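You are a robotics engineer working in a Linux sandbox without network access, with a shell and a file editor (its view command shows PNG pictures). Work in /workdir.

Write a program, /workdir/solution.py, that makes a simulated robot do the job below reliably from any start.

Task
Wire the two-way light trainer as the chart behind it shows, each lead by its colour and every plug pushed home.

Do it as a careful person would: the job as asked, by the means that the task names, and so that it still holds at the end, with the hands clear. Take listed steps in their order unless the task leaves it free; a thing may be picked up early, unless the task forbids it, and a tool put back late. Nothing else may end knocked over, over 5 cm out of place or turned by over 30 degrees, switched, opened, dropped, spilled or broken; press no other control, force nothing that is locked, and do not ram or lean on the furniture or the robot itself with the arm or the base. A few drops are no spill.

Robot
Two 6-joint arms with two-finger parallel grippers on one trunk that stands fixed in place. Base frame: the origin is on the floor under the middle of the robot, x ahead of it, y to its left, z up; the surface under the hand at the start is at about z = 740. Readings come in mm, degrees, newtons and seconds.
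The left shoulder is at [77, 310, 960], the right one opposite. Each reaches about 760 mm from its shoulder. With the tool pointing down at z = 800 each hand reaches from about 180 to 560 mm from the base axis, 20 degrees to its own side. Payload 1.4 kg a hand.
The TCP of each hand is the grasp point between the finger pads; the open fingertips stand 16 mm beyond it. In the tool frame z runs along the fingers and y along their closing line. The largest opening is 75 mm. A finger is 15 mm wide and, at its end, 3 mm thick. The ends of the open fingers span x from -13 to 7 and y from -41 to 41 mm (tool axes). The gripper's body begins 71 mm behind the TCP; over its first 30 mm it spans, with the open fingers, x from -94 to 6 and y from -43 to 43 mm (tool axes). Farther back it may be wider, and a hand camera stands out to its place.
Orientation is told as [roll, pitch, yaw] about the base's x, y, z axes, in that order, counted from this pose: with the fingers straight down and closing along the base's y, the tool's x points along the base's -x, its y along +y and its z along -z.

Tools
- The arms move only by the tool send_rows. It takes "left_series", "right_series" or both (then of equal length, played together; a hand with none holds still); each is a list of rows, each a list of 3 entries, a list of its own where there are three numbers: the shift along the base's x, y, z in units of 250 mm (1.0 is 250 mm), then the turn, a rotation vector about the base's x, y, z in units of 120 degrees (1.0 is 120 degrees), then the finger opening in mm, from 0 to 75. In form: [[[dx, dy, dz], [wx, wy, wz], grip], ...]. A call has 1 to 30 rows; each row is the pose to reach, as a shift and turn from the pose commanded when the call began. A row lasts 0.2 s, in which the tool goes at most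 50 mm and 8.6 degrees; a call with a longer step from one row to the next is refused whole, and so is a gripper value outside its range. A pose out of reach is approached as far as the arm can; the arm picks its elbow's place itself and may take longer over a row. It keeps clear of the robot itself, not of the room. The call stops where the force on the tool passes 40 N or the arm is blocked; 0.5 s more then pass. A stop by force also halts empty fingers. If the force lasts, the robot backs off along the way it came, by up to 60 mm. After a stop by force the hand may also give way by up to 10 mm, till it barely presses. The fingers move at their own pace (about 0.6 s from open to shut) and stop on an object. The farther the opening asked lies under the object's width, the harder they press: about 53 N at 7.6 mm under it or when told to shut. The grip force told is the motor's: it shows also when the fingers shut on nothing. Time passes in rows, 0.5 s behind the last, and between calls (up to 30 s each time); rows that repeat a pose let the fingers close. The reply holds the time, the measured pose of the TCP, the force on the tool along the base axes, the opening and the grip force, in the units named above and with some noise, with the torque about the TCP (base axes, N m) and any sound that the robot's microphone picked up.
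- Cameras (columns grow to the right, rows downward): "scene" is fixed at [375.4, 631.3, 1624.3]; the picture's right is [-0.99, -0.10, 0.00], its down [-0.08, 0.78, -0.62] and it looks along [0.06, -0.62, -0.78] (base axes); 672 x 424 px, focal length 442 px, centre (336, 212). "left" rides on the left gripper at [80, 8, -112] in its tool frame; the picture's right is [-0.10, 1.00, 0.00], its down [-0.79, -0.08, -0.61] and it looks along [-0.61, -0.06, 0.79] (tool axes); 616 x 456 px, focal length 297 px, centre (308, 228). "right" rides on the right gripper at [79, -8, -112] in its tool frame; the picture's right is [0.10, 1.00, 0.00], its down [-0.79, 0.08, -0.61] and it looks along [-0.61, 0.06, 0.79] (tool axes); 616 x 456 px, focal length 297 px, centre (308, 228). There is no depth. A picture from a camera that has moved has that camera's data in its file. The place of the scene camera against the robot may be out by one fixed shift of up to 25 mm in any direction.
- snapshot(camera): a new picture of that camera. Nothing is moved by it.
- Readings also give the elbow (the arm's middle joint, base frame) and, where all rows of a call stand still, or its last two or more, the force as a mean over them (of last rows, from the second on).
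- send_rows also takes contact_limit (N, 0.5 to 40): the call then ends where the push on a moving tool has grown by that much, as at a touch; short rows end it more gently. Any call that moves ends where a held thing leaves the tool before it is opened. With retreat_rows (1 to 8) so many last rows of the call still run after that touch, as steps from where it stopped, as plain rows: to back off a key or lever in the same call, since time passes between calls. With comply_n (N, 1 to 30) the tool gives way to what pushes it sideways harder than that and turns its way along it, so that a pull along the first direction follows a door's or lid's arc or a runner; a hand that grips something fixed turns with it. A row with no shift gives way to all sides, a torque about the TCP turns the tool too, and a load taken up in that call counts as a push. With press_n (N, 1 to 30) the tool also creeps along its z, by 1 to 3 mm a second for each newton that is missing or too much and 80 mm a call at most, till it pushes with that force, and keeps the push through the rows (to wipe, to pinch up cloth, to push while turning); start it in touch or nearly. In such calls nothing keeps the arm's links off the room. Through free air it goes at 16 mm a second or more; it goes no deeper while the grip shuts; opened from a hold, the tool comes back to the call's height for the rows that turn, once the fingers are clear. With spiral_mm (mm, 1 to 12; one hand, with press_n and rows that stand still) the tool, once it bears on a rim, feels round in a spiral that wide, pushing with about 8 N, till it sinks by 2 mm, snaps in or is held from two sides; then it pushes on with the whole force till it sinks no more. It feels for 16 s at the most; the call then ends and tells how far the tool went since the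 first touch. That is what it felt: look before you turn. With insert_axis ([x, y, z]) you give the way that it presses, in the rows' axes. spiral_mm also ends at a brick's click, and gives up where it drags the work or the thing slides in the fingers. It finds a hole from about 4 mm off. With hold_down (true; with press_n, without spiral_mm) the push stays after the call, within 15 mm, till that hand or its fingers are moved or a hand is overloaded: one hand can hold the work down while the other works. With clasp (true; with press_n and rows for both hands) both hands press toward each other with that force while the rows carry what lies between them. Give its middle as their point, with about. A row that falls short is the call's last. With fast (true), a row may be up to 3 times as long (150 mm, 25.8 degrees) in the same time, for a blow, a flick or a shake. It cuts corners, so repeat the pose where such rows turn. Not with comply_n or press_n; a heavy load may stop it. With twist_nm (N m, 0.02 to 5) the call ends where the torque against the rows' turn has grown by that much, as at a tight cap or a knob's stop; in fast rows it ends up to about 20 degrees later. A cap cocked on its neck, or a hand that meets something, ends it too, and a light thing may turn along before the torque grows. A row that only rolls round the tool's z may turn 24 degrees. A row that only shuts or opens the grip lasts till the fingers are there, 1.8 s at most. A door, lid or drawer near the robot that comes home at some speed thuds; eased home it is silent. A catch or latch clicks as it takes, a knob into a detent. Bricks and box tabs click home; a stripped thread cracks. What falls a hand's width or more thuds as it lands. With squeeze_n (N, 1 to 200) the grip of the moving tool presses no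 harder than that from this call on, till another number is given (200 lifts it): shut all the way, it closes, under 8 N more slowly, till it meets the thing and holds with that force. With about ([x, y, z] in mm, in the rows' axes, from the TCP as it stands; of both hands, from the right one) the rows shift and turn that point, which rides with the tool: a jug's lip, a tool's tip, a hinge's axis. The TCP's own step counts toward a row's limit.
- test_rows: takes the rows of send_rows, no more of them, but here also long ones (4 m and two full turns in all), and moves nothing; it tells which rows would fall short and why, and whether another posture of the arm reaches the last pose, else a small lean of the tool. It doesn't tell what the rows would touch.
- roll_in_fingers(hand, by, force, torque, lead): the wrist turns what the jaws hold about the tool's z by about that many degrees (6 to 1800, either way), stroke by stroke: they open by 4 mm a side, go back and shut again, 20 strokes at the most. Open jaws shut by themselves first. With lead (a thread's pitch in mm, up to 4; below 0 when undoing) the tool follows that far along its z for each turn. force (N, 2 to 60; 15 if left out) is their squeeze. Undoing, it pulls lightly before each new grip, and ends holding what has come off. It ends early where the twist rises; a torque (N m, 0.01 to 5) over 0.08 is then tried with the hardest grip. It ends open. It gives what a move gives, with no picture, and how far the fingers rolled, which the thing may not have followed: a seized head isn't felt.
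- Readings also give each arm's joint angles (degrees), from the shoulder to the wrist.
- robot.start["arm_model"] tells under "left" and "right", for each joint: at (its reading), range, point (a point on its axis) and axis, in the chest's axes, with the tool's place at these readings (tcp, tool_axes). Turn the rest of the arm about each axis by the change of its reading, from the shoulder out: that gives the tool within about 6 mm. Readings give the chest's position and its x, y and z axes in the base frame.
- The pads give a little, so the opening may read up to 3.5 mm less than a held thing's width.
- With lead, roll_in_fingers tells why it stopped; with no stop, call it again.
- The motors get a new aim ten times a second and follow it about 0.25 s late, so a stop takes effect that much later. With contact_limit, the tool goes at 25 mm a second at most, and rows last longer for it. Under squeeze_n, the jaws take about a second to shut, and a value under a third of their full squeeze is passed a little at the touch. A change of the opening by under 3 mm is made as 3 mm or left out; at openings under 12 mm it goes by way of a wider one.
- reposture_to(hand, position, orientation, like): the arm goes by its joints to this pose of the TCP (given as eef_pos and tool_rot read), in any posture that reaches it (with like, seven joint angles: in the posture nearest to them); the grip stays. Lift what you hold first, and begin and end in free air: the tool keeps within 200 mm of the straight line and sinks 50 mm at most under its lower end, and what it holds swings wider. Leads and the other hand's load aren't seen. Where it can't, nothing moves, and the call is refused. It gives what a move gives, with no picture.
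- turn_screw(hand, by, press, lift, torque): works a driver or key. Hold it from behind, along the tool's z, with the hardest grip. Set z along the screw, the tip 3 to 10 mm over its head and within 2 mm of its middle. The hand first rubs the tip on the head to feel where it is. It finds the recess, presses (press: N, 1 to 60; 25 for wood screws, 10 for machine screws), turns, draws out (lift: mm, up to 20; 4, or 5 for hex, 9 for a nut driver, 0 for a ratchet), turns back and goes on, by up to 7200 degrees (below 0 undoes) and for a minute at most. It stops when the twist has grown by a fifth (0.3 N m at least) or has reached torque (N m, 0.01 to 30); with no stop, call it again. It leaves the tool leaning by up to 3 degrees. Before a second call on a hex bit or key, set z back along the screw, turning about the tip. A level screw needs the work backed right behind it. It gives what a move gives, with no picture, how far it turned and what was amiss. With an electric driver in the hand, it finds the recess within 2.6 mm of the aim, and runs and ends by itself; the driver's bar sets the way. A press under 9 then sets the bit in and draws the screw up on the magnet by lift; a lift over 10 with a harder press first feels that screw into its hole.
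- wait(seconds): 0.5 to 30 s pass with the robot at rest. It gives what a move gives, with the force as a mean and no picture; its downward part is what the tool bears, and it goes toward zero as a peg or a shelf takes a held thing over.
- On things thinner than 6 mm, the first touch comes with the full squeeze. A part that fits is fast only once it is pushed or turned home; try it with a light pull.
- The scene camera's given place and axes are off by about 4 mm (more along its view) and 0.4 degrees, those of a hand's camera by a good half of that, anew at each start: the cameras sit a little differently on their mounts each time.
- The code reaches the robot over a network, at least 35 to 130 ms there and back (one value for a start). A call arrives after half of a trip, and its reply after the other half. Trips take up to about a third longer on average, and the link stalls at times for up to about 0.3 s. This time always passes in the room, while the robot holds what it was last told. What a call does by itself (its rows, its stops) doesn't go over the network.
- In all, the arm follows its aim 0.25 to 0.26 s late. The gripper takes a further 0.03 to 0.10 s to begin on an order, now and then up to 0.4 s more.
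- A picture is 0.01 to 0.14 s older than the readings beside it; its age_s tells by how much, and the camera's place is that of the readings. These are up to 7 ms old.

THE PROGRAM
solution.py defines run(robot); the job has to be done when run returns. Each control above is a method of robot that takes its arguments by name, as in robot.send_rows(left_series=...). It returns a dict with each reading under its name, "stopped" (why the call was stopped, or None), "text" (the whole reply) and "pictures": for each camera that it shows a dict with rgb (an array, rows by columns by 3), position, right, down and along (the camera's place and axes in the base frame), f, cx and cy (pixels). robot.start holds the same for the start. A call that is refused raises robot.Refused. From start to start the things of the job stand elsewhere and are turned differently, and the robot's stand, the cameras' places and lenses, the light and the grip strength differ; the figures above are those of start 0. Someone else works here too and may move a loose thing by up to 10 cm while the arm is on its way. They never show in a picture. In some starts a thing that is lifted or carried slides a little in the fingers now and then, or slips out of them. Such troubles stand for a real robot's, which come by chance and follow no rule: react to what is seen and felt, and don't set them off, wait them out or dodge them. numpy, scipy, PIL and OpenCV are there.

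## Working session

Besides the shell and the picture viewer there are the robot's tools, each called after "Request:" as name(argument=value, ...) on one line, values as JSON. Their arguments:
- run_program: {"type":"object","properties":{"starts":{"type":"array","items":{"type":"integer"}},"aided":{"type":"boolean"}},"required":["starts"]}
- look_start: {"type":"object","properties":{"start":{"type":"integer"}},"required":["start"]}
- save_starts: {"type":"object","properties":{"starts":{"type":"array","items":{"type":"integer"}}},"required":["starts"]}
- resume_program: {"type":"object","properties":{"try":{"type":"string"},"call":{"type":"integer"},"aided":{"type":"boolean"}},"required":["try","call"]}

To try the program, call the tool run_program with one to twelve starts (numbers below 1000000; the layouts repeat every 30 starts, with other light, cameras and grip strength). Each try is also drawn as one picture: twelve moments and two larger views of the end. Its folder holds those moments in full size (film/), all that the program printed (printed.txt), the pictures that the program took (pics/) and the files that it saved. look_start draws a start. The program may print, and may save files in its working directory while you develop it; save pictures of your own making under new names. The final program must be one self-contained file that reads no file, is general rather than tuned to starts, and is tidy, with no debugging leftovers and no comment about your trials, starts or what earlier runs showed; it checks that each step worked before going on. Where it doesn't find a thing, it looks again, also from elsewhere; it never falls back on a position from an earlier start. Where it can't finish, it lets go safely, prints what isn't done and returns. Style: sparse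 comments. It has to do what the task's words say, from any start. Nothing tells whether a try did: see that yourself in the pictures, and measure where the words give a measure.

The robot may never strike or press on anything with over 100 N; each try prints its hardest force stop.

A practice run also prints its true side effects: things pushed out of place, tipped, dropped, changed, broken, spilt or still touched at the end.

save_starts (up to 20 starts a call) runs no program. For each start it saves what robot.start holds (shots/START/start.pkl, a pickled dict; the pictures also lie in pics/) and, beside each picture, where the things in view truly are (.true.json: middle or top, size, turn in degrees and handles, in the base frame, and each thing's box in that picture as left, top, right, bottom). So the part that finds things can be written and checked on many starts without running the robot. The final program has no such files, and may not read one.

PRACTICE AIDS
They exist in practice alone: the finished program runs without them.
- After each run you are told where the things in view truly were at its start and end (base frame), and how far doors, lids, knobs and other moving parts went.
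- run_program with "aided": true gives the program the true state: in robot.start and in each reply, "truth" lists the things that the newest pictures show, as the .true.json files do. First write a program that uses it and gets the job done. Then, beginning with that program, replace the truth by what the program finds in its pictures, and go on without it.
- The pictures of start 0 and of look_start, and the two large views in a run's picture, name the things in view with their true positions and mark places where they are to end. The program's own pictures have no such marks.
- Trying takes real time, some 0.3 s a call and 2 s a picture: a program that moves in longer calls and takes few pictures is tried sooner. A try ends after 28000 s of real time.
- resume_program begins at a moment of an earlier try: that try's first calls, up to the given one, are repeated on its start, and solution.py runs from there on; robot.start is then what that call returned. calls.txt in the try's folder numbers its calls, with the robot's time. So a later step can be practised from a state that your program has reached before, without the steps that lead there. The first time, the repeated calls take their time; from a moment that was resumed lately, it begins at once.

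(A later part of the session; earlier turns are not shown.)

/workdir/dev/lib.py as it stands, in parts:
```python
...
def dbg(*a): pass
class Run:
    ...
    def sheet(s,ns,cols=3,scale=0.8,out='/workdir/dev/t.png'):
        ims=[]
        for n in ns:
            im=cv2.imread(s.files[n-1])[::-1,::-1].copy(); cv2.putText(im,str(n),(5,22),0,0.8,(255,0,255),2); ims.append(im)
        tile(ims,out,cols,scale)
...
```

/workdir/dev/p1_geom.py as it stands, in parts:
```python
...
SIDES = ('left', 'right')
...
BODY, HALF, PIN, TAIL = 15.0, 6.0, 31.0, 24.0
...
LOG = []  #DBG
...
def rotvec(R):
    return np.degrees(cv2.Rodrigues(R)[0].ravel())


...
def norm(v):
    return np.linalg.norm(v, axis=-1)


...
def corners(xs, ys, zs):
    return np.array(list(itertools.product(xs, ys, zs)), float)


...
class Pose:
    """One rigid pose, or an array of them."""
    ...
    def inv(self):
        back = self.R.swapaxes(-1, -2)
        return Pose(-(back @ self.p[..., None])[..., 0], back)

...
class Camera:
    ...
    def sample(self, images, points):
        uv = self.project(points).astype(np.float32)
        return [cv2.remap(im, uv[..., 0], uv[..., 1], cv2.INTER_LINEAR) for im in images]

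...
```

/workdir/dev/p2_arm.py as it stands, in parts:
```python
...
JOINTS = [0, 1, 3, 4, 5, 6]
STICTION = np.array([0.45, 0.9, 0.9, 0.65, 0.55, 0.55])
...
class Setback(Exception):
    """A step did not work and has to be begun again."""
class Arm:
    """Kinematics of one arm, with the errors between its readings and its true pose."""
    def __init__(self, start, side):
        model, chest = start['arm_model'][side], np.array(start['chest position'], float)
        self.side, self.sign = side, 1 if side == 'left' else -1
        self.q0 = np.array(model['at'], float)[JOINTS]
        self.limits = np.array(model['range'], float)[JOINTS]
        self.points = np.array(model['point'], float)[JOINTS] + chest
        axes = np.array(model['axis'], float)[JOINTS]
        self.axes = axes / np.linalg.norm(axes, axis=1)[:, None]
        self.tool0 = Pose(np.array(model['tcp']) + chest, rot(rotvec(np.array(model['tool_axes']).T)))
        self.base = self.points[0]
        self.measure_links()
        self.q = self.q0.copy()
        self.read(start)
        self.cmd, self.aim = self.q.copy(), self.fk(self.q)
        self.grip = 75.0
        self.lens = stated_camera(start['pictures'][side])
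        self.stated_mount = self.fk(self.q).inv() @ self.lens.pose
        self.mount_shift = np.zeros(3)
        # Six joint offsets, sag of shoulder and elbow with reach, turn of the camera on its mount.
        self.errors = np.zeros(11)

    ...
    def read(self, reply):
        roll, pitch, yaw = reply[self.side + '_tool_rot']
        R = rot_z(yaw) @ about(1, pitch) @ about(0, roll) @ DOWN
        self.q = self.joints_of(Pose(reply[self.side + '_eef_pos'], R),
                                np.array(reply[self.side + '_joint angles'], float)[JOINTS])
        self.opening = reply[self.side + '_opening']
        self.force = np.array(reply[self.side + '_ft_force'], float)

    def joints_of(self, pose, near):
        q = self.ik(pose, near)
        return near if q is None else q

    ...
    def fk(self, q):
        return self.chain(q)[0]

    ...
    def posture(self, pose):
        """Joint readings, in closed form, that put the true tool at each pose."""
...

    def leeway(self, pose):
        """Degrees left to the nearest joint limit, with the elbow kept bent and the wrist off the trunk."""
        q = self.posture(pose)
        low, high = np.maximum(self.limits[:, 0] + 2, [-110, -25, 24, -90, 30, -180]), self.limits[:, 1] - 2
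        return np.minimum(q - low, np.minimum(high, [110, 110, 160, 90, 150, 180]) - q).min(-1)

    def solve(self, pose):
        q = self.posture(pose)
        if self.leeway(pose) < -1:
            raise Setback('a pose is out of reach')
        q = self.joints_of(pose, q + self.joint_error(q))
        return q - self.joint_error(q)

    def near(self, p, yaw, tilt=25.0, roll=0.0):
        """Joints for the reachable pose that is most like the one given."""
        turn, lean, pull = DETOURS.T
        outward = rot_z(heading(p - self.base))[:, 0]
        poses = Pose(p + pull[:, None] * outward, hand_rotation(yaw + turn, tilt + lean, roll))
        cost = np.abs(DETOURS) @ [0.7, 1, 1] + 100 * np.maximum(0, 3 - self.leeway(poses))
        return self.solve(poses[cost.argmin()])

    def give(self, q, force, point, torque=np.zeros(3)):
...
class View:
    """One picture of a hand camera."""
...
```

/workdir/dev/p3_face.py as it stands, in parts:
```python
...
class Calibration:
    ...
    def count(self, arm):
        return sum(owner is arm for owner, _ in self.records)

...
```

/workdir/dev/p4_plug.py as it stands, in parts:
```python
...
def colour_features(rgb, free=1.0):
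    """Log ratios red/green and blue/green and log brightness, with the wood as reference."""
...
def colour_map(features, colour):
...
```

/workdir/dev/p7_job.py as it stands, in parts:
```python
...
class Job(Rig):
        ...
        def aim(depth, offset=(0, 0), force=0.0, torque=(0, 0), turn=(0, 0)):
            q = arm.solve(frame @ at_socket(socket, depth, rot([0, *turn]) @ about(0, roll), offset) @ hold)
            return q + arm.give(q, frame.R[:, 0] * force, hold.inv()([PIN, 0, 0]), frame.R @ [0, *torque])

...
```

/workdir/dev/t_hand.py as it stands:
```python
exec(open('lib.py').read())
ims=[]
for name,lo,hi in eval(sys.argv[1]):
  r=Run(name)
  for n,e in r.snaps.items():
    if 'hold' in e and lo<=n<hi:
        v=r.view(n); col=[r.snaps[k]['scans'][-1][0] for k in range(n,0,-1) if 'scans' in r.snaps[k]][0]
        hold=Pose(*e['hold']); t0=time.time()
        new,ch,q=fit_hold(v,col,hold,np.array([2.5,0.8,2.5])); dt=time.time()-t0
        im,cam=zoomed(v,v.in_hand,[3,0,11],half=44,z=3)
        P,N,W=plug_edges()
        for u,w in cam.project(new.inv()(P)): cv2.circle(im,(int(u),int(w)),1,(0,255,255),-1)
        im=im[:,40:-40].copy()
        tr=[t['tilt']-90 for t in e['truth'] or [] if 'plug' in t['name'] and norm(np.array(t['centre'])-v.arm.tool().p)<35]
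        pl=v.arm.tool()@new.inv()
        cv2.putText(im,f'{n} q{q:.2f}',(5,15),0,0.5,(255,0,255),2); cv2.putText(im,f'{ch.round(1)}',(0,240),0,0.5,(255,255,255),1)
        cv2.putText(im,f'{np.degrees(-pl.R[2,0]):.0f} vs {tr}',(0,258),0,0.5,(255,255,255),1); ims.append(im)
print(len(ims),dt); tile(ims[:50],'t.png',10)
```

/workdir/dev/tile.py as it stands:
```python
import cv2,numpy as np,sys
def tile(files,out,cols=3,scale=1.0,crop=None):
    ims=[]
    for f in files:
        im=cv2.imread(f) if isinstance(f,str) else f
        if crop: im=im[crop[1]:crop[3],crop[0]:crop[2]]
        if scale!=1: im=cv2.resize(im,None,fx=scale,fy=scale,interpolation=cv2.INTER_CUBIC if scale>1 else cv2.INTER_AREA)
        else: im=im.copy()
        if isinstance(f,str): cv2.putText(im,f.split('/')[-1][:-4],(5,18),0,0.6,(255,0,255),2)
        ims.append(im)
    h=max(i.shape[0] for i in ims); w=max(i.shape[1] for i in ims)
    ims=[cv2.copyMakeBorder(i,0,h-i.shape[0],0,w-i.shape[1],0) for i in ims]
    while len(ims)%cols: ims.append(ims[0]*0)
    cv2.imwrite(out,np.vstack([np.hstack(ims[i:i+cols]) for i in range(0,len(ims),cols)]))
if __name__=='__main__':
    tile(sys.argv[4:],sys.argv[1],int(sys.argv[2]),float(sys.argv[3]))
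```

View /workdir/start0/pics/000_scene.png

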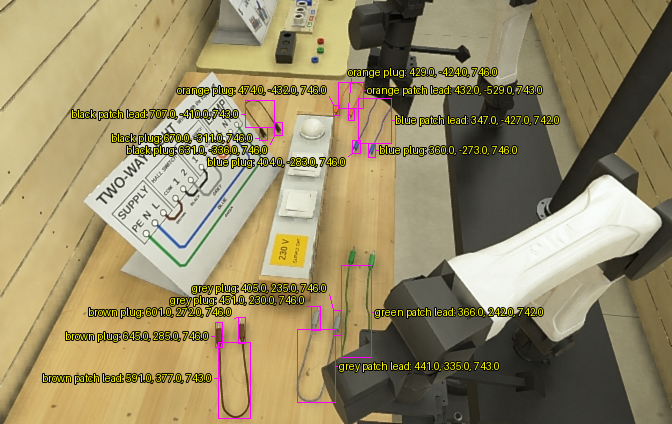

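```bash
cd /workdir/dev; cat ../runs/014_start16/dbg.txt | cut -c1-170 | sed -n 151,520p | grep -v "aligned\|  true\|sight" | head -230
```

```text
 plan blue 1 right 2.6 [-78.4, -76.3] 69.4 turn/tilt/roll/skew 0.0 34.0 0.0 0.0 True
  scan 40 blue 0.43@[-76, -77, 70]
  scan 41 blue 0.56@[-77, -78, 71]
  touch [-2.5, 3.6, -0.9] gap -1.1 F [-2.3, -2.5, 8.2]
  scan 42 blue 0.54@[-78, -79, 70]
  grip 11.2 [2.7, -0.8, 0.2]
  !! lag [8.9, -2.1, -6.8, -19.4, -14.5, 6.6] q [48.7, 53.1, 67.7, 70.5, 133.2, 45.3]
  !! 241.0 stopped in row 4 (right hand): the force on the tool passed its limit at 40 N (the readings are from after the stop); the commanded pose is now the measured on
  setback in insert: stopped in row 4 (right hand): the force on the tool passed its limit at 40 N (the readings are from after the stop); the commanded pose is now the m
  rest 0.2 [-104.0, 168.0, -34.0] 0.0 clutter 0.0
  !! lag [-0.3, -2.0, -1.7, 6.7, 4.1, -6.6] q [33.5, 23.1, 110.2, 25.3, 99.7, 36.1]
  !! lag [6.8, -1.8, -7.7, -14.4, -13.0, 4.8] q [51.7, 45.2, 81.9, 60.2, 132.0, 48.0]
  !! 247.6 stopped in row 6 (right hand): the force on the tool passed its limit at 42 N (the readings are from after the stop); the commanded pose is now the measured on
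  SETBACK stopped in row 6 (right hand): the force on the tool passed its limit at 42 N (the readings are from after the stop); the commanded pose is now the measured one
  !! lag [0.3, -0.7, -1.0, 7.6, 3.5, -3.1] q [51.1, 42.5, 74.2, 65.4, 130.0, 50.3]
== blue 250.8 [0, 10, 11]
  scan 45 blue 0.68@[-79, -25, 45]
 plan blue 1 left 1.5 [-79.2, -25.0] 44.8 turn/tilt/roll/skew 0.0 25.0 0.0 0.0 True
  scan 46 blue 0.66@[-81, -23, 44]
  scan 47 blue 0.63@[-81, -22, 44]
  touch [-1.6, -2.8, 3.1] gap 2.9 F [1.0, -1.0, 6.7]
  scan 48 blue 0.66@[-88, -21, 50]
  grip 11.3 [2.8, -3.7, -2.4]
  before [-17.9, 0.7, -2.8] [0.5, -0.1] frame [0.6, 0.7, -0.5] [([-40.5, -4.9, -5.5], -1, 90)]
   met [-2.8, 0.9, -0.5] [1.0, -0.3] F [-5.5, 1.4, -0.8]
   push 7 0.0 [-1.9, 0.8, -0.4] [0.6, -0.2] F [-7.0, -1.8, 1.0] False
   push 11 0.0 [-0.7, 0.9, 0.3] [0.4, -0.1] F [-9.4, -1.5, -0.1] False
  before [-16.2, 2.1, -3.3] [0.5, 0.1] frame [0.4, -0.0, -0.3] [([-38.5, -4.0, -6.4], -1, 90)]
   met [2.1, 0.9, 2.3] [0.2, -0.2] F [-4.5, 0.9, -0.3]
   push 7 0.0 [3.5, 1.1, 2.9] [0.2, -0.0] F [-6.3, -0.6, -0.5] False
   push 11 0.0 [8.4, 1.0, 3.7] [-0.8, 0.4] F [-7.1, -0.3, -2.0] False
   push 15 0.3 [11.2, 1.2, 3.5] [-0.3, -0.0] F [-15.9, 1.0, -0.3] False
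   push 19 0.3 [13.2, 1.2, 4.2] [0.0, -0.1] F [-16.7, -0.3, -1.2] False
   push 22 0.3 [14.6, 1.1, 4.8] [-0.2, -0.2] F [-16.7, -2.2, -3.2] False
  !! 317.5 None snap
   push 25 0.3 [19.2, 0.9, 5.4] [-1.0, 0.6] F [-20.8, -1.0, -4.1] True
   eased [12.0, 0.5, 2.1] [0.5, -0.1] F [-2.3, -0.1, 1.6]
  scan 53 blue
== grey 326.9 [0, 1, 10, 11]
 plan grey 5 left 0.0 [-59.6, 272.9] -101.8 turn/tilt/roll/skew 0.0 25.0 0.0 0.0 True
  scan 54 grey 0.61@[-63, 272, -104] 0.52@[-108, 283, -105]
  scan 55 grey 0.60@[-63, 272, -105]
  touch [-0.5, -1.9, -0.9] gap -1.1 F [1.0, 1.6, 4.4]
  scan 56 grey 0.43@[-63, 273, -104]
  grip 11.1 [1.2, 0.4, -0.0]
  before [-13.7, 0.6, 1.2] [-0.2, -0.2] frame [0.0, 0.3, -0.3] [([-41.2, -6.0, 0.5], -1, 90)]
   met [0.7, -1.5, 2.8] [0.3, -0.2] F [-4.5, 1.7, -1.0]
   push 7 0.0 [1.9, -1.4, 3.2] [0.1, -0.1] F [-7.7, -1.0, 0.6] False
   push 11 0.0 [3.4, -1.2, 3.8] [-0.1, -0.0] F [-11.1, 0.8, -1.5] False
  before [-15.0, 2.8, -6.1] [0.7, 0.1] frame [-0.2, -0.4, 0.1] [([-42.1, -4.1, -6.6], -1, 90)]
   met [6.0, 1.4, -0.5] [-0.6, 0.1] F [-4.0, 1.6, -3.4]
   push 7 0.0 [11.8, 1.9, -0.0] [-0.9, 0.5] F [-5.0, -0.1, -3.4] False
   push 11 0.0 [14.6, 2.2, 0.3] [-0.8, 0.5] F [-11.0, 0.6, -1.7] False
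  !! 379.6 None snap
   push 15 0.3 [20.8, 2.5, 0.6] [-0.5, 0.2] F [-13.5, 0.8, -3.2] True
   eased [14.6, -0.2, -0.7] [0.2, -0.2] F [-0.4, -0.8, 1.3]
  scan 61 grey 0.49@[-115, 137, 88]
== grey 388.5 [0, 1, 5, 10, 11]
 plan grey 7 left 3.0 [-107.7, 282.8] -105.5 turn/tilt/roll/skew 0.0 25.0 0.0 0.0 True
  scan 62 grey
 plan grey 7 right 0.0 [-115.0, 136.7] 87.9 turn/tilt/roll/skew 0.0 25.0 0.0 0.0 True
  scan 63 grey 0.65@[-116, 140, 89]
  scan 64 grey 0.69@[-116, 141, 89]
  touch [-0.7, 2.0, 1.3] gap 1.0 F [-1.4, -1.9, 4.6]
  scan 65 grey 0.61@[-115, 138, 89]
  grip 11.1 [1.4, 0.7, -0.3]
  before [-16.5, 3.8, 1.8] [-0.1, 0.2] frame [0.7, -0.5, -0.5] [([-50.0, -2.1, 1.6], -1, 91)]
   met [5.2, 1.0, 3.6] [-0.8, 0.0] F [-3.7, -0.4, 1.7]
   push 7 0.0 [6.5, 1.5, 3.6] [-0.5, -0.1] F [-7.8, 0.2, -0.0] False
   push 11 0.0 [7.8, 1.3, 4.0] [-0.6, -0.1] F [-13.1, -0.3, 3.2] False
   push 15 0.3 [8.9, 1.6, 4.4] [0.1, -0.1] F [-16.2, -0.3, 0.5] False
   push 19 0.3 [10.0, 1.3, 5.1] [-0.1, 0.0] F [-17.2, 1.1, 1.5] False
   push 22 0.3 [10.7, 1.4, 5.1] [-0.2, -0.3] F [-20.8, 1.6, 0.7] False
   push 25 0.3 [11.9, 1.5, 5.8] [-0.4, -0.2] F [-24.0, 0.5, -0.0] False
  !! 439.1 stopped in row 4 (right hand): the arm was blocked; the commanded pose is now the measured one None
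   push 28 0.3 [-9.7, -2.0, -0.4] [4.3, 1.0] F [-1.7, -0.3, 0.9] False
   eased [0.7, 1.8, 1.2] [-4.2, -0.8] F [0.6, 2.1, 0.3]
  setback in insert: the plug does not go home
  rest 0.1 [-68.0, -72.0, -34.0] 0.0 clutter 0.0
  !! lag [0.3, -1.7, -0.4, 5.3, -1.9, 0.5] q [31.2, 26.1, 105.1, 24.0, 107.4, 28.0]
== grey 455.8 [0, 1, 5, 10, 11]
 plan grey 7 right 0.0 [-68.0, -72.0] 0.0 turn/tilt/roll/skew 0.0 25.0 0.0 0.0 True
  scan 70 grey 0.72@[-69, -77, -19]
  scan 71 grey 0.67@[-70, -78, -18]
  touch [1.1, -2.4, -0.3] gap -0.5 F [-1.4, 0.4, 5.2]
  scan 72 grey
  grip 11.1 [0.5, 1.6, 0.3]
  before [-16.4, -0.8, -2.0] [0.5, 0.3] frame [0.4, -0.5, -0.3] [([-47.0, -6.0, -1.4], -46, 89)]
   met [2.9, 1.3, 2.4] [-0.2, 0.0] F [-3.9, -0.4, -0.3]
   push 7 0.0 [4.2, 1.3, 2.5] [-0.3, -0.0] F [-8.4, -0.2, 0.7] False
   push 11 0.0 [5.3, 1.2, 3.9] [-0.2, -0.2] F [-11.1, 0.2, -1.2] False
  before [-15.6, -2.9, -3.2] [0.4, -0.3] frame [0.2, 0.6, -0.2] [([-46.1, -9.1, -2.4], -59, 89)]
   met [7.4, -1.5, -0.4] [-0.6, -0.3] F [-0.9, 0.8, -1.4]
   push 7 0.0 [11.6, -1.3, 0.1] [-0.8, -0.5] F [-5.1, -0.5, -3.0] False
   push 11 0.0 [15.9, -1.5, 0.3] [-0.8, -0.5] F [-8.7, 0.3, -4.3] False
   push 15 0.3 [18.4, -1.6, 0.5] [-0.1, -0.7] F [-14.2, 0.8, -1.4] False
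  !! 506.9 None snap
   push 19 0.3 [21.9, -1.5, 1.1] [-0.4, -0.4] F [-17.4, 1.0, -1.0] True
   eased [15.8, 0.3, -0.6] [0.1, 0.1] F [0.7, -0.4, 0.5]
  scan 77 grey
== orange 515.7 [0, 1, 5, 7, 10, 11]
 plan orange 9 right 7.3 [-56.2, -344.5] 104.8 turn/tilt/roll/skew 0.0 25.0 0.0 -20.0 True
  scan 78 orange 0.83@[-12, -333, 105] 0.81@[-59, -344, 107]
  scan 79 orange 0.79@[-60, -344, 107]
  touch [1.0, 1.5, -1.3] gap -1.5 F [0.6, 1.1, 4.5]
  scan 80 orange 0.74@[-59, -346, 108]
  grip 11.2 [0.5, -0.1, 0.2]
  before [-15.9, 0.7, -0.6] [0.1, 0.1] frame [0.1, -0.1, -0.6] [([-42.0, -5.0, -0.5], -1, 90)]
   met [1.3, -0.5, -0.1] [0.0, -0.1] F [-3.0, -0.1, -1.0]
   push 7 0.0 [3.7, -0.6, 0.2] [-0.4, -0.2] F [-5.8, -0.6, -2.1] False
   push 11 0.0 [9.7, -0.7, 0.4] [-0.9, -0.4] F [-10.6, 0.3, -2.0] False
   push 15 0.3 [12.1, -0.7, 1.2] [-0.2, -0.6] F [-13.8, 0.7, -0.9] False
  !! 547.1 None snap
   push 19 0.3 [16.6, -0.8, 1.9] [-0.7, -0.4] F [-14.7, 0.7, -5.0] True
   eased [11.3, 0.0, -0.7] [0.7, 0.2] F [-0.6, 1.0, 1.1]
  scan 83 orange 0.81@[-72, -262, -38]
== orange 555.8 [0, 1, 5, 7, 9, 10, 11]
 plan orange 8 right 3.7 [-71.5, -261.6] -38.1 turn/tilt/roll/skew 0.0 25.0 0.0 0.0 True
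  scan 84 orange 0.84@[-72, -263, -38]
  scan 85 orange 0.81@[-73, -261, -39]
  touch [-2.1, -2.9, -1.0] gap -1.1 F [-2.5, 0.2, 6.3]
  scan 86 orange 0.74@[-75, -260, -38]
  grip 11.1 [1.8, -0.0, 0.2]
  before [-13.0, -1.7, 0.7] [0.1, -0.3] frame [-0.2, 0.8, -0.4] [([-42.5, -7.0, 0.5], -1, 90)]
   met [3.3, -1.4, 0.1] [-0.4, -0.5] F [-2.4, -0.8, -3.2]
   push 7 0.0 [8.1, -1.7, 0.3] [-0.7, -0.5] F [-5.9, -1.5, -1.3] False
   push 11 0.0 [13.5, -1.8, 0.6] [-1.1, -0.7] F [-8.5, -1.4, -4.2] False
   push 15 0.3 [16.4, -1.6, 1.4] [-0.3, -0.6] F [-10.4, 1.3, -3.0] False
  !! 585.0 None snap
   push 19 0.3 [21.7, -1.9, 1.4] [-0.8, -0.5] F [-15.7, 0.9, -2.1] True
   eased [15.8, 0.1, -0.2] [0.0, 0.1] F [1.1, 0.3, 1.0]
  scan 89 orange
== brown 594.0 [0, 1, 5, 7, 8, 9, 10, 11]
 plan brown 2 left 0.0 [51.5, 339.3] -75.5 turn/tilt/roll/skew 0.0 25.0 0.0 0.0 True
  scan 90 brown 0.70@[49, 336, -77] 0.68@[92, 347, -75]
  scan 91 brown 0.68@[48, 338, -76] 0.63@[91, 350, -75]
  touch [2.3, -1.2, -2.3] gap -2.5 F [-2.2, -0.5, 4.8]
  scan 92 brown 0.65@[48, 341, -76]
  grip 11.1 [0.3, 0.2, 0.6]
  before [-14.9, -2.0, 0.2] [0.6, -0.5] frame [0.4, 0.5, -0.2] [([-40.5, -8.1, -0.7], -1, 90)]
   met [1.7, 0.6, 0.2] [0.2, -0.1] F [-4.0, 1.6, -2.3]
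   push 7 0.0 [10.1, 0.2, 0.7] [-0.9, 0.4] F [-4.0, 0.4, -2.7] False
   push 11 0.0 [15.2, 0.7, 1.0] [-0.9, 0.7] F [-10.1, 1.4, -1.9] False
  !! 628.9 None snap
   push 15 0.3 [19.3, 0.6, 1.1] [-0.4, 0.2] F [-12.1, 0.9, -2.8] True
   eased [14.6, -0.7, -0.6] [0.2, -0.2] F [-1.2, 0.2, 0.3]
  scan 95 brown 0.68@[-72, 284, 41]
== brown 637.4 [0, 1, 2, 5, 7, 8, 9, 10, 11]
 plan brown 3 left 0.0 [91.3, 349.7] -75.0 turn/tilt/roll/skew 0.0 25.0 0.0 0.0 True
  scan 96 brown
 plan brown 3 left 0.6 [-72.3, 283.9] 40.6 turn/tilt/roll/skew 0.0 25.0 0.0 0.0 True
  scan 97 brown 0.75@[-72, 285, 41]
  scan 98 brown 0.70@[-73, 285, 42]
  !! 649.7 stopped in row 5 (left hand): the force on the tool passed its limit at 40 N (the readings are from after the stop); the commanded pose is now the measured one
  SETBACK the hand met something on its way down
== brown 651.9 [0, 1, 2, 5, 7, 8, 9, 10, 11]
 plan brown 3 left 0.5 [-72.9, 284.6] 41.5 turn/tilt/roll/skew 0.0 25.0 0.0 0.0 True
  scan 99 brown 0.74@[-72, 285, 41]
  scan 100 brown 0.68@[-73, 285, 41]
  touch [-1.2, 2.8, -0.5] gap -0.7 F [-1.4, 0.3, 5.8]
  scan 101 brown 0.50@[-76, 282, 40]
  grip 11.1 [1.9, -1.6, 0.2]
  before [-14.6, -0.7, 0.3] [-0.0, -0.4] frame [0.1, 0.1, 0.0] [([-41.1, -7.2, 0.2], -1, 90)]
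   met [3.7, 1.0, -0.1] [-0.2, 0.3] F [-2.7, 0.5, -3.5]
   push 7 0.0 [10.8, 1.3, 0.2] [-1.1, 0.8] F [-3.6, 0.1, -2.7] False
   push 11 0.0 [14.8, 1.3, 0.6] [-1.0, 0.7] F [-10.2, 1.4, -0.1] False
  !! 676.4 None snap
   push 15 0.3 [20.3, 1.5, 1.1] [-0.8, 0.4] F [-12.3, 0.6, -3.1] True
   eased [15.1, -0.6, -0.5] [-0.1, -0.1] F [-0.6, -0.6, 0.9]
  scan 104 brown
== black 684.8 [0, 1, 2, 3, 5, 7, 8, 9, 10, 11]
 plan black 6 right 0.0 [95.8, -360.2] 66.8 turn/tilt/roll/skew 0.0 25.0 0.0 0.0 True
  scan 105 black 0.73@[95, -360, 68] 0.72@[137, -377, 68]
  scan 106 black 0.73@[135, -380, 68] 0.73@[93, -363, 69]
  touch [0.2, 0.6, -1.3] gap -1.3 F [2.3, -0.9, 4.7]
  scan 107 black 0.35@[92, -367, 71]
  grip 11.1 [-0.1, -0.2, 0.8]
  before [-17.3, -1.3, -4.5] [0.9, 0.2] frame [0.1, -0.2, 0.1] [([-44.7, -7.2, -4.7], -1, 90)]
   met [0.8, -0.6, 0.6] [0.4, 0.1] F [-4.6, -1.4, -2.0]
   push 7 0.0 [2.2, -0.5, 1.5] [0.1, -0.1] F [-5.9, 0.9, -4.4] False
   push 11 0.0 [8.1, -0.7, 1.1] [-0.9, -0.5] F [-7.2, 0.3, -7.1] False
   push 15 0.3 [14.5, -0.9, 1.0] [-0.8, -0.9] F [-12.2, -0.4, -2.2] False
  !! 727.1 None snap
   push 19 0.3 [20.1, -1.0, 1.0] [-0.5, -0.6] F [-18.4, 0.2, -3.1] True
   eased [14.5, -0.2, -0.6] [0.4, -0.0] F [0.8, 1.2, -1.2]
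  scan 110 black
== black 736.1 [0, 1, 2, 3, 5, 6, 7, 8, 9, 10, 11]
 plan black 4 right 4.2 [134.5, -379.9] 67.8 turn/tilt/roll/skew 0.0 25.0 -8.0 -10.0 True
  !! lag [-0.1, -1.2, 5.6, -3.4, -0.3, -0.6] q [-17.3, 66.0, 32.3, 64.6, 72.1, -61.9]
  scan 111 black
  SETBACK a pose is out of reach
== black 739.7 [0, 1, 2, 3, 5, 6, 7, 8, 9, 10, 11]
  SETBACK a pose is out of reach
== black 739.7 [0, 1, 2, 3, 5, 6, 7, 8, 9, 10, 11]
  SETBACK a pose is out of reach
== black 739.7 [0, 1, 2, 3, 5, 6, 7, 8, 9, 10, 11]
  SETBACK a pose is out of reach
== black 739.7 [0, 1, 2, 3, 5, 6, 7, 8, 9, 10, 11]
  SETBACK a pose is out of reach
== black 739.7 [0, 1, 2, 3, 5, 6, 7, 8, 9, 10, 11]
  SETBACK a pose is out of reach
== black 739.7 [0, 1, 2, 3, 5, 6, 7, 8, 9, 10, 11]
  SETBACK a pose is out of reach
```

```bash
cd /workdir/dev; python3 t_hand.py "[('014_start0',0,400)]"; ls ../runs/014_start16 ../runs/014_start16/film
```

```text
70 0.16437959671020508
../runs/014_start16:
calls.txt
dbg.txt
film
film.png
log.pkl
pics
printed.txt
solution.py

../runs/014_start16/film:
00_0s.png
01_37s.png
02_62s.png
03_98s.png
04_128s.png
05_180s.png
06_225s.png
07_315s.png
08_397s.png
09_547s.png
10_640s.png
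11_740s.png
```

View /workdir/dev/t.png

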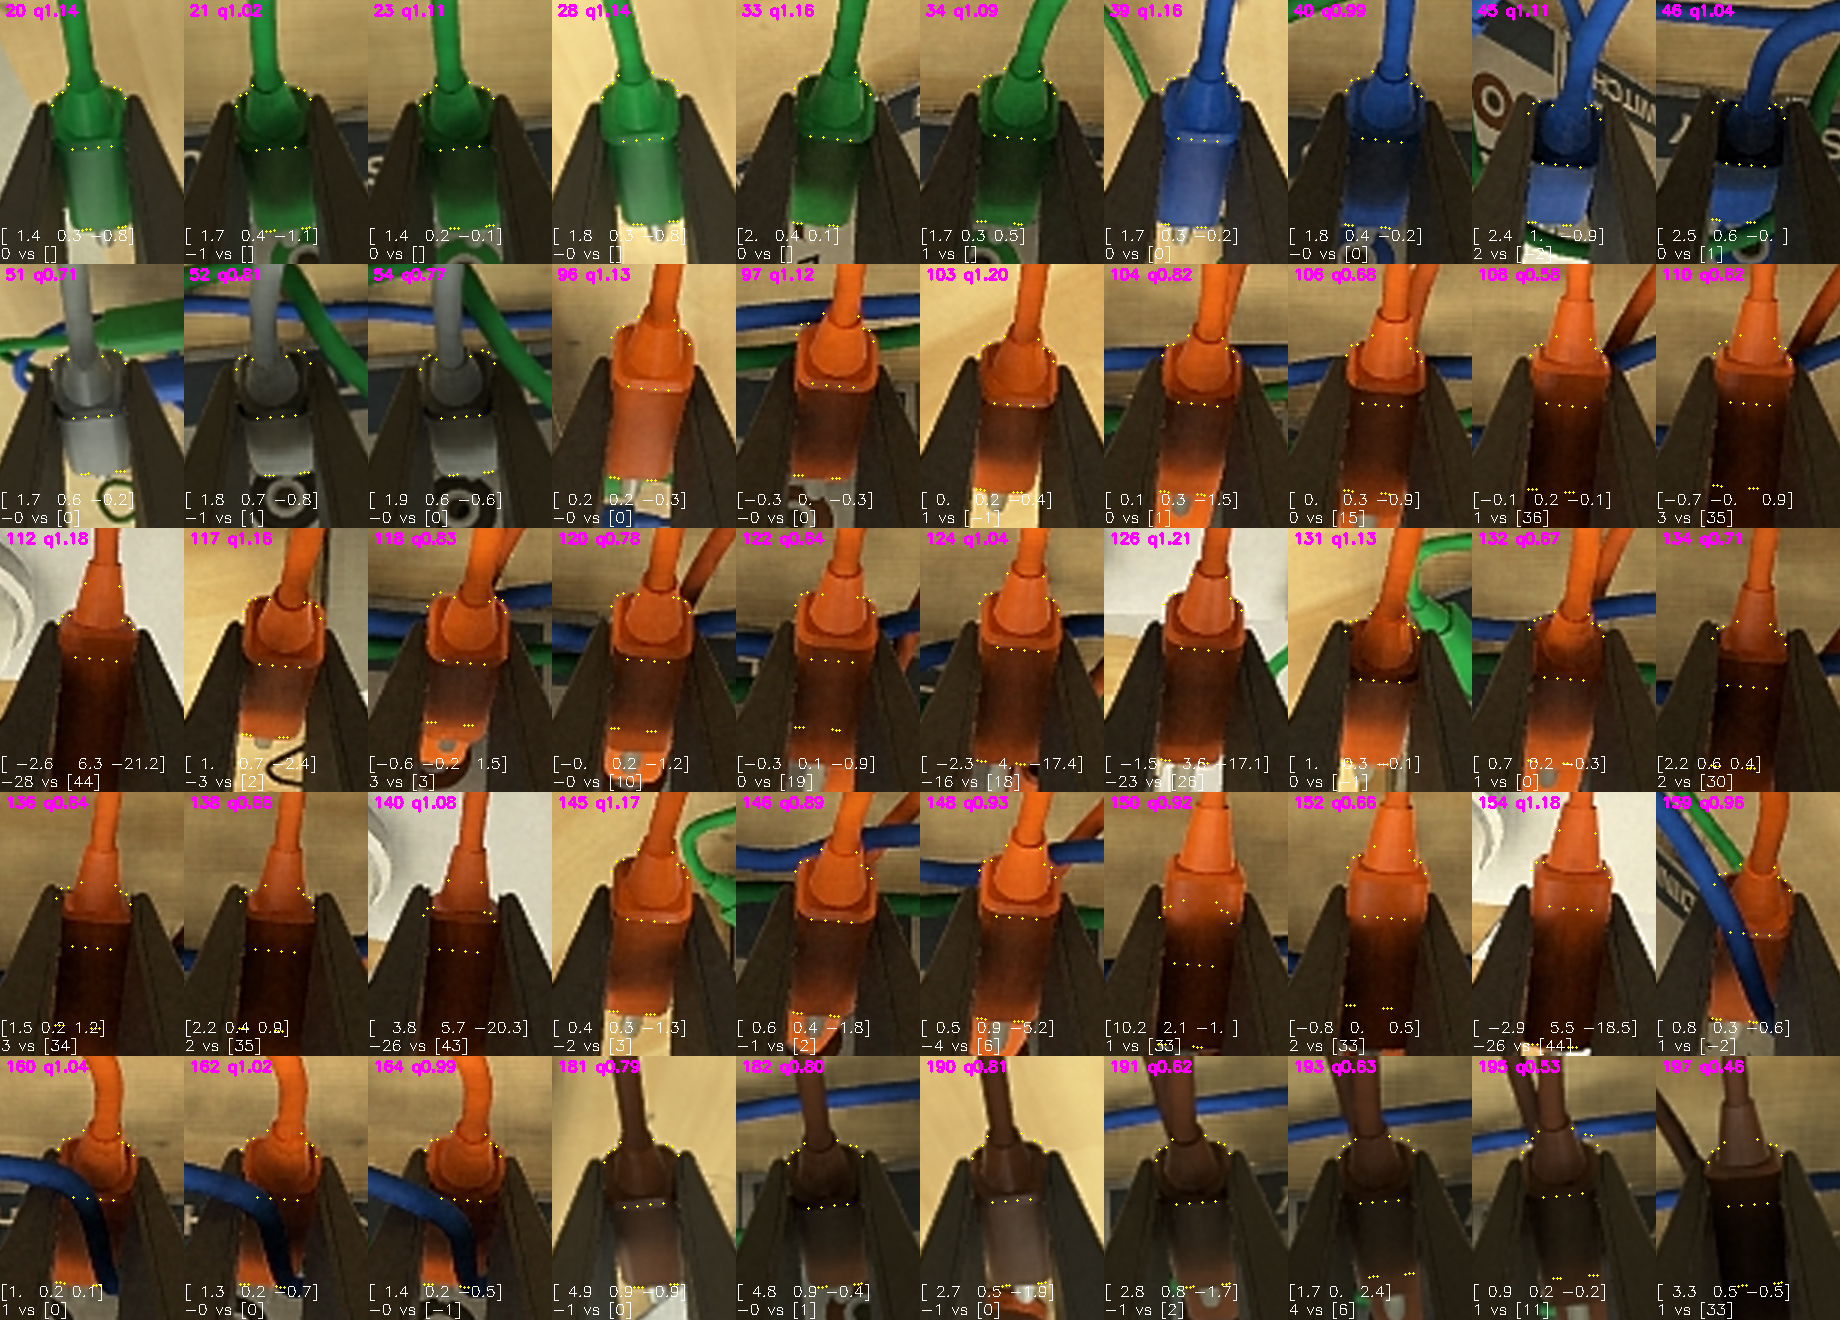

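```bash
cd /workdir/dev; cat > t_x.py <<'E'
exec(open('lib.py').read())
np.set_printoptions(precision=2,suppress=True,linewidth=170)
r=Run('014_start16')
prev=None
for t,e in r.log:
    if t=='move' and 80<e['clock']<112 or t=='move' and 345<e['clock']<378:
        a=r.arms[e['side']]
        print(round(e['clock'],1),e['n'],'lag',e['cmd']-e['q'],'dq',e['q']-prev['q'],'dp',(a.fk(e['cmd']).p-a.fk(e['q']).p).round(1),'F',e['F'])
    if t=='move': prev=e
E
python3 t_x.py; grep -n "blocked" ../runs/014_start0/dbg.txt | head -20 | cut -c1-100
```

```text
80.4 8 lag [-0.06 -0.15 -0.27  0.14 -0.04 -0.01] dq [-0.04  0.26  0.3  -0.35  0.22  0.  ] dp [ 1.7 -0.4  2. ] F [-0.2 -0.3 -0.1]
82.6 8 lag [-0.03 -0.12  0.04 -0.18  0.01  0.12] dq [-0.03 -0.03 -0.31  0.32 -0.05 -0.13] dp [ 0.8 -0.2  0.8] F [ 1.  -1.  -0.4]
84.6 7 lag [-0.58  0.22 -1.24 -3.47  1.04 -0.24] dq [-0.38  0.83 -2.07  0.9  -0.26 -0.22] dp [23.  -1.7  8.1] F [-5.1 -0.2 -1. ]
85.8 3 lag [-0.95 -0.24 -2.26 -7.75  2.29 -0.26] dq [-0.04 -0.02 -0.05 -0.1   0.1   0.02] dp [48.5 -5.2 23.1] F [-7.4  0.1  0.8]
87.0 3 lag [ -1.36  -0.64  -3.56 -11.76   3.7   -0.3 ] dq [-0.07  0.07 -0.05 -0.29 -0.09 -0.02] dp [73.6 -7.2 41.3] F [-13.    0.5   2. ]
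89.0 7 lag [ 0.09 -0.66  0.15 -0.26  0.11  0.22] dq [ 0.31 -0.18  1.81 -0.35  0.12  0.06] dp [ 1.7 -1.2  3.9] F [ 0.7 -0.7 -0.2]
91.2 8 lag [ 0.12 -0.24  0.   -0.04 -0.04 -0.04] dq [ 0.56 -1.78  2.38 -0.98  0.38  0.8 ] dp [ 0.5 -1.1  1.5] F [ 1.9 -1.2 -0.1]
93.7 8 lag [-0.14  0.35  0.1   0.06 -0.17 -0.1 ] dq [-0.21  0.6  -2.01  0.46 -0.14 -0.46] dp [-1.6  1.3 -2.7] F [ 0.1 -0.8  0. ]
96.0 8 lag [-0.05  0.14  0.01  0.15 -0.11  0.03] dq [-0.09  0.2   0.08 -0.09 -0.06 -0.13] dp [-1.   0.5 -1.1] F [-0.3 -0.6  0.1]
98.2 8 lag [-0.07 -0.13  0.16 -0.03 -0.05  0.04] dq [ 0.02  0.27 -0.15  0.18 -0.06 -0.01] dp [-0.4  0.6  0.2] F [ 0.  -0.4  0.1]
103.9 25 lag [-0.01 -0.38 -1.4  -2.07  1.35 -0.05] dq [-0.99  1.41 -1.78 -0.35 -0.63 -0.49] dp [19.2 -3.6 11.4] F [-2.4 -0.2 -3.1]
105.0 3 lag [-0.53 -0.53 -2.76 -6.67  2.59 -0.17] dq [-0.13  0.26 -0.7   0.56  0.   -0.09] dp [47.6 -6.9 26.3] F [-6.   1.8 -2.6]
106.2 3 lag [ -0.95  -1.22  -3.72 -10.37   3.54  -0.24] dq [-0.11  0.52 -0.65 -0.51  0.32 -0.04] dp [69.6 -8.8 44.7] F [-7.8  1.3 -3.7]
109.0 11 lag [ -1.47  -1.61  -4.38 -16.07   4.88   0.44] dq [-0.2   0.74 -1.83  1.8  -0.2  -0.96] dp [ 95.9 -10.1  64.5] F [-12.4  -0.9  -3.7]
111.8 11 lag [ -1.66  -2.18  -5.3  -20.13   6.41   0.31] dq [-0.35  0.5  -0.79 -0.24 -0.21  0.14] dp [115.6 -10.   87.4] F [-16.   -0.3  -4.8]
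346.3 9 lag [ 0.03  0.28 -0.45  0.33 -0.19  0.06] dq [-1.35  5.36 -0.49 -6.13 -0.31 -1.71] dp [-0.2 -1.  -0.5] F [-2.   0.6 -1.6]
348.8 8 lag [ 0.03  0.27 -0.25  0.09 -0.04 -0.04] dq [-0.68  1.22 -2.32  0.99 -0.25 -0.38] dp [-0.  -0.4 -1.2] F [-0.2  0.1  0.7]
350.9 8 lag [ 0.02 -0.17  0.02  0.17  0.02  0.11] dq [ 0.    0.45 -0.27 -0.09 -0.06 -0.15] dp [-0.3  0.1  1.2] F [-1.3  0.9 -0.9]
353.2 8 lag [ 0.04 -0.43 -0.03  0.08  0.06  0.09] dq [-0.02  0.26  0.05  0.1  -0.04  0.01] dp [ 0.7 -1.   3.7] F [-0.4 -0.7 -1.2]
355.2 7 lag [-1.02  0.19 -0.61 -3.14  2.13 -0.14] dq [-0.52  0.64 -2.84  1.75 -0.43 -0.61] dp [21.7  0.3  4.9] F [-4.5  1.6 -1. ]
356.4 3 lag [-1.86 -0.31 -1.01 -6.49  4.57 -0.14] dq [-0.06  0.01 -0.05 -0.14  0.11  0.07] dp [43.9  0.  16.6] F [-7.7 -1.1  0.6]
357.6 3 lag [-2.84 -0.49 -2.03 -9.6   6.99 -0.16] dq [-0.11 -0.   -0.05 -0.17  0.07 -0.08] dp [67.3  0.9 29.9] F [-11.1   0.6  -1.5]
359.7 7 lag [ 0.09 -0.78  0.34 -0.48  0.27  0.34] dq [ 0.56 -0.14  2.28 -0.77  0.03  0.29] dp [ 1.7 -1.9  5.4] F [ 1.1 -0.9  0.6]
361.9 8 lag [ 0.12 -0.63  0.07 -0.16  0.18  0.06] dq [ 0.74 -1.47  2.74 -1.22  0.33  1.06] dp [ 1.1 -2.   5. ] F [-0.3 -0.1 -1.4]
364.4 8 lag [-0.04  0.3   0.16  0.07 -0.16 -0.19] dq [-0.46  0.2  -2.31  0.57  0.11 -0.44] dp [-1.5  1.6 -3.4] F [-0.1  1.4  0. ]
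366.6 8 lag [ 0.05  0.21  0.13 -0.32 -0.06 -0.08] dq [-0.09  0.09  0.03  0.39 -0.1  -0.1 ] dp [-0.4 -0.3 -2.2] F [-0.7  1.2 -0.2]
368.8 8 lag [-0.03  0.2  -0.07 -0.14  0.05  0.02] dq [ 0.08  0.01  0.2  -0.18 -0.11 -0.1 ] dp [ 0.6 -0.  -1.2] F [-0.9  0.4  0.3]
374.4 25 lag [-0.52  0.12 -1.64 -1.14  1.77  0.2 ] dq [-1.09  1.34 -1.85 -0.47 -0.1  -1.02] dp [16.5 -2.4  8.9] F [-4.   1.5 -3.4]
375.6 3 lag [-1.51 -0.34 -2.14 -4.68  3.86 -0.16] dq [-0.37  0.81 -1.58  0.63  0.29 -0.02] dp [39.6 -2.7 20.7] F [-5.  -0.2 -3.4]
376.8 3 lag [-2.8  -0.41 -3.29 -8.36  5.98 -0.35] dq [-0.16  0.65 -1.34  0.88  0.17 -0.27] dp [66.3 -1.3 34.5] F [-11.    0.5  -1.7]
123:  !! 188.8 stopped in row 8 (right hand): the arm was blocked; the commanded pose is now the mea
356:  !! 517.8 stopped in row 4 (right hand): the arm was blocked; the commanded pose is now the mea
507:  !! 777.7 stopped in row 3 (right hand): the arm was blocked; the commanded pose is now the mea
620:  !! 1008.2 stopped in row 7 (right hand): the arm was blocked; the commanded pose is now the me
678:  !! 1095.7 stopped in row 6 (left hand): the arm was blocked; the commanded pose is now the mea
726:  !! 1179.2 stopped in row 3 (left hand): the arm was blocked; the commanded pose is now the mea
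799:  !! 1314.4 stopped in row 3 (left hand): the arm was blocked; the commanded pose is now the mea
```

```bash
cd /workdir/dev; cat > t_x.py <<'E'
exec(open('lib.py').read())
np.set_printoptions(precision=1,suppress=True,linewidth=170)
for name in ('014_start16','014_start0'):
  r=Run(name)
  mv=[e for t,e in r.log if t=='move']
  big=[]
  for p,e in zip(mv,mv[1:]):
    a=r.arms[p['side']]; A,B=a.fk(p['cmd']),a.fk(p['q'])
    d=(norm(A.p-B.p),norm(rotvec(A.R@B.R.T)))
    if 'blocked' in e['text']:
        print(name,round(e['clock']),'prev lag',p['cmd']-p['q'],'dist %.0f ang %.1f'%d,'F',p['F'],e['text'][e['text'].find('stopped'):][:24])
    if not p['text'].count('stopped'): big.append((d,np.abs(p['cmd']-p['q']).max()))
  print(sorted([(round(d[0]),round(d[1]),round(m)) for d,m in big])[-12:])
E
python3 t_x.py; grep -B1 "blocked" ../runs/014_start0/dbg.txt | grep push | cut -c1-120; free -m
```

```text
014_start16 439 prev lag [ -3.   -2.2  -5.8 -28.5   9.9  -0.6] dist 186 ang 38.2 F [-24.    0.3   0. ] stopped in row 4 (right 
[(145, 29, 20), (145, 29, 21), (147, 30, 14), (150, 29, 22), (154, 30, 22), (154, 30, 22), (164, 34, 25), (164, 34, 25), (172, 36, 19), (178, 35, 26), (184, 37, 27), (186, 38, 28)]
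014_start0 189 prev lag [  0.   -2.3  -6.9 -26.    0.5  -0.2] dist 181 ang 35.2 F [-16.5   0.2  -5.4] stopped in row 8 (right 
014_start0 518 prev lag [ -1.2  -2.3  -6.3 -26.2   4.   -0.4] dist 178 ang 35.1 F [-20.6  -0.3  -0.6] stopped in row 4 (right 
014_start0 778 prev lag [-0.  -3.5 -0.8 -8.8  0.8  0.4] dist 63 ang 13.1 F [-21.4  -1.7  18.7] stopped in row 3 (right 
014_start0 1008 prev lag [ -1.8  -2.1  -6.3 -25.1   6.1  -0.7] dist 173 ang 34.1 F [-19.1   0.6  -2.1] stopped in row 7 (right 
014_start0 1096 prev lag [ -3.7  -2.4  -5.7 -26.5  11.4  -0.3] dist 181 ang 37.2 F [-23.9   2.5  -0.3] stopped in row 6 (left h
014_start0 1179 prev lag [-0.9 -2.9 -0.1 -8.   4.1  1.3] dist 55 ang 12.4 F [-24.7   3.6  22.4] stopped in row 3 (left h
014_start0 1314 prev lag [ -1.1  -2.8   0.6 -10.    1.8   1.5] dist 54 ang 13.1 F [-24.7   7.2  15.1] stopped in row 3 (left h
[(161, 168, 161), (161, 168, 161), (162, 170, 161), (162, 170, 161), (163, 170, 161), (173, 34, 25), (178, 35, 26), (181, 35, 26), (181, 37, 27), (284, 165, 192), (359, 146, 198), (361, 146, 199)]
   push 22 0.3 [18.4, 0.5, 2.5] [-0.5, 0.0] F [-16.5, 0.2, -5.3] False
   push 22 0.3 [18.9, -0.1, 2.3] [-0.1, -0.1] F [-20.6, -0.4, -0.6] False
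   push 7 0.0 [-18.3, -4.7, -12.8] [1.9, -0.2] F [-21.3, -1.7, 18.8] False
   push 22 0.3 [17.9, -2.5, 2.7] [-0.4, -0.4] F [-19.1, 0.7, -2.0] False
   push 25 0.3 [16.8, 3.8, 1.8] [-0.3, 0.3] F [-23.9, 2.6, -0.3] False
   push 7 0.0 [-15.3, 0.3, -10.6] [1.7, -1.2] F [-24.7, 3.7, 22.4] False
   push 7 0.0 [-13.6, 7.8, -8.8] [1.9, -0.5] F [-24.7, 7.3, 15.1] False
               total        used        free      shared  buff/cache   available
Mem:            3984         381        3529          13         295        3603
Swap:              0           0           0
```

```bash
cd /workdir/dev; cp p5_move.py p6_plan.py p7_job.py p2_arm.py old/ 
python3 - <<'E'
import re
s=open('p2_arm.py').read()
s=s.replace('''    def leeway(self, pose):
        """Degrees left to the nearest joint limit, with the elbow kept bent and the wrist off the trunk."""
        q = self.posture(pose)
        low, high = np.maximum(self.limits[:, 0] + 2, [-110, -25, 24, -90, 30, -180]), self.limits[:, 1] - 2
        return np.minimum(q - low, np.minimum(high, [110, 110, 160, 90, 150, 180]) - q).min(-1)
''','''    def leeway(self, pose):
        """Degrees left to the nearest joint limit."""
        q = self.posture(pose)
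        return np.minimum(q - self.low, self.high - q).min(-1)
''')
s=s.replace('''        self.limits = np.array(model['range'], float)[JOINTS]
''','''        # The elbow is kept bent and the wrist off the trunk.
        low, high = np.array(model['range'], float)[JOINTS].T
        self.low = np.maximum(low + 2, [-110, -25, 24, -90, 30, -180])
        self.high = np.minimum(high - 2, [110, 110, 160, 90, 150, 180])
''')
s=s.replace('''        return self.solve(poses[cost.argmin()])
''','''        return np.clip(self.posture(poses[cost.argmin()]), self.low, self.high)
''')
open('p2_arm.py','w').write(s)
E
cat > p5_move.py <<'E'


# A dying swing, which lets the joints settle in the middle of their friction.
DITHER = np.outer((1.5, -1.3, 1.1, -0.9, 0.7, -0.5, 0.3, 0.0), STICTION * [1, 1.35, -1, 1, 1, 1])
STRAIN = np.array([2.5, 3.2, 3.2, 5.5, 5.5, 6.0])


def glide(arm, start, goal, step=44.0, straight=True):
    """Tool poses from one joint vector to another, turning as the joints would."""
    a, b, count = arm.fk(start), arm.fk(goal), 1
    while True:
        poses = []
        for s in np.linspace(0, 1, count + 1):
            pose, line = arm.fk(start + (goal - start) * s), a.p + (b.p - a.p) * s
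            poses.append(Pose(line if straight else np.r_[pose.p[:2], line[2]], pose.R))
        worst = max(max(norm(u.p - v.p) / step, norm(rotvec(u.R @ v.R.T)) / 7.8) for u, v in zip(poses, poses[1:]))
        if worst <= 1:
            return poses[1:]
        count = max(count + 1, int(count * worst))


def route(arm, goals, **manner):
    return [pose for start, goal in zip(goals, goals[1:]) for pose in glide(arm, start, goal, **manner)]


class Rig:
    """Moves the arms and takes pictures."""

    def __init__(self, robot):
        self.robot = robot
        self.arms = [Arm(robot.start, side) for side in SIDES]
        self.snapped = False
        self.reply = robot.start  #DBG

    def play(self, arm, path):
        """Plays a list of tool poses; returns why it stopped, or None."""
        while path:
            turns = [rotvec(pose.R @ arm.aim.R.T) for pose in path[:30]]
            turns = list(itertools.takewhile(lambda turn: norm(turn) < 150, turns))
            rows = [[((pose.p - arm.aim.p) / 250).tolist(), (turn / 120).tolist(), float(arm.grip)]
                    for pose, turn in zip(path, turns)]
            reply = self.robot.send_rows(**{arm.side + '_series': rows})
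            self.reply = reply  #DBG
            arm.read(reply)
            self.snapped |= 'snap' in str(reply.get('heard'))
            arm.aim = arm.fk(arm.q) if reply['stopped'] else path[len(rows) - 1]
            arm.cmd, path = arm.joints_of(arm.aim, arm.q), path[len(rows):]
            LOG.append(('move', dict(side=arm.side, q=arm.q, cmd=arm.cmd, text=reply['text'] if reply['stopped'] or reply.get('heard') else '', clock=reply['clock'], F=arm.force, opening=arm.opening, n=len(rows), by=[f.name for f in traceback.extract_stack()[-4:-1]])))  #DBG
            if reply['stopped'] or reply.get('heard'): dbg('  !!', reply['clock'], str(reply['stopped'])[:90], reply.get('heard'))  #DBG
            if reply['stopped']:
                return reply['stopped']
            if reply['clock'] > LIMIT: raise TimeoutError  #DBG
        return None

    def drive(self, arm, goals, then=(), **manner):
        """Goes through joint goals, which may lie beyond what the hand touches, and then through offsets."""
        return self.play(arm, route(arm, [arm.cmd, *goals], **manner) + route(arm, [goals[-1], *(goals[-1] + d for d in then)]))

    def move(self, arm, *goals, settle=False, **manner):
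        """A move in free air. What the joints then lag by, beyond their friction, is allowed for from there on."""
        if not goals:
            return
        stopped = self.drive(arm, goals, DITHER if settle else (), **manner)
        if stopped:
            raise Setback(stopped)
        lag = arm.cmd - arm.q
        if np.abs(lag).max() > 3: dbg('  !! lag', lag, 'q', arm.q, 'F', arm.force)  #DBG
        if norm(arm.force) > 6 and (np.abs(lag) > STRAIN).any():
            raise Setback('the hand is held back')
        arm.cmd = arm.q + np.clip(lag * (0.25 if settle else 1), -1.5 * STICTION, 1.5 * STICTION)
        arm.aim = arm.fk(arm.cmd)

    def tow(self, arm, *goals):
        """Moves a held plug in short stages, and backs off if a lead holds it back."""
        path = route(arm, [arm.cmd, *goals], step=29)
        while path:
            back, count = arm.cmd, 2 + sum(norm(pose.p - arm.aim.p) < 62 for pose in path[2:5])
            stopped, path = self.play(arm, path[:count]), path[count:]
            self.check_held(arm)
            if stopped or norm(arm.force) > 4 and (np.abs(arm.cmd - arm.q) > STRAIN).any():
                dbg('  !! caught', arm.cmd - arm.q, 'F', arm.force)  #DBG
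                self.drive(arm, [back])
                raise Setback('a lead is caught')

    def check_held(self, arm):
        if arm.opening < 9.5:
            raise Setback('the plug has left the fingers')

    def set_grip(self, arm, opening):
        arm.grip = opening
        self.play(arm, [arm.aim])

    def look(self, arm):
        reply = self.robot.snapshot(camera=arm.side)
        view = View(arm, reply['pictures'][arm.side])
        view.truth = reply.get('truth')  #DBG
        self.n = getattr(self, 'n', 0) + 1; view.n = self.n  #DBG
        view.entry = dict(n=self.n, side=arm.side, picture={**reply['pictures'][arm.side], 'rgb': None}, truth=view.truth, opening=arm.opening, errors=arm.errors.copy(), shift=arm.mount_shift.copy(), q=view.q, place=self.calibration.place.copy(), seated=dict(self.seated), clock=self.reply['clock'], by=traceback.extract_stack()[-2].name)  #DBG
        LOG.append(('snap', view.entry))  #DBG
        return view
E
cat >> p4b_hand.py <<'E'


def stray_cord(view, colour, hold):
    """The share of the held plug that is covered by a brightly coloured cord of another lead."""
    features = colour_features(view.rgb, view.free)
    others = np.max([colour_map(features, c) for c in ('green', 'blue', 'orange')
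                     if c != colour and (c, colour) != ('orange', 'brown')], 0)
    top = hold.inv()(corners(np.arange(-14, 13), np.arange(-4, 4.1, 0.5), (HALF,)))[None]
    return view.in_hand.sample([others], top)[0].mean()
E
cat > t_x.py <<'E'
exec(open('lib.py').read())
for name in ('014_start16','014_start0'):
  r=Run(name); out=[]
  for n,e in r.snaps.items():
    if 'hold' in e:
        v=r.view(n); col=[r.snaps[k]['scans'][-1][0] for k in range(n,0,-1) if 'scans' in r.snaps[k]][0]
        s=stray_cord(v,col,Pose(*e['hold']))
        if s>0.005: out.append((n,col,round(float(s),2)))
  print(out)
a=r.arms['right']; print(a.low,a.high)
E
python3 t_x.py
```

```text
[(43, 'blue', 0.29), (44, 'blue', 0.36), (49, 'blue', 0.02)]
[(159, 'orange', 0.32), (160, 'orange', 0.25), (162, 'orange', 0.31), (164, 'orange', 0.35), (204, 'brown', 0.14), (240, 'brown', 0.01), (242, 'brown', 0.01), (244, 'brown', 0.01)]
[-110.  -25.   24.  -86.   30. -116.] [110. 110. 160.  86. 150. 116.]
```

```bash
cd /workdir/dev; cat > t_x.py <<'E'
exec(open('lib.py').read())
r=Run('014_start16'); r.sheet([41,42,43,47,48,49],out='/workdir/dev/t.png')
r=Run('014_start0'); r.sheet([157,158,159,202,203,204],out='/workdir/dev/t2.png')
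E
python3 t_x.py
```

```text
(no output)
```

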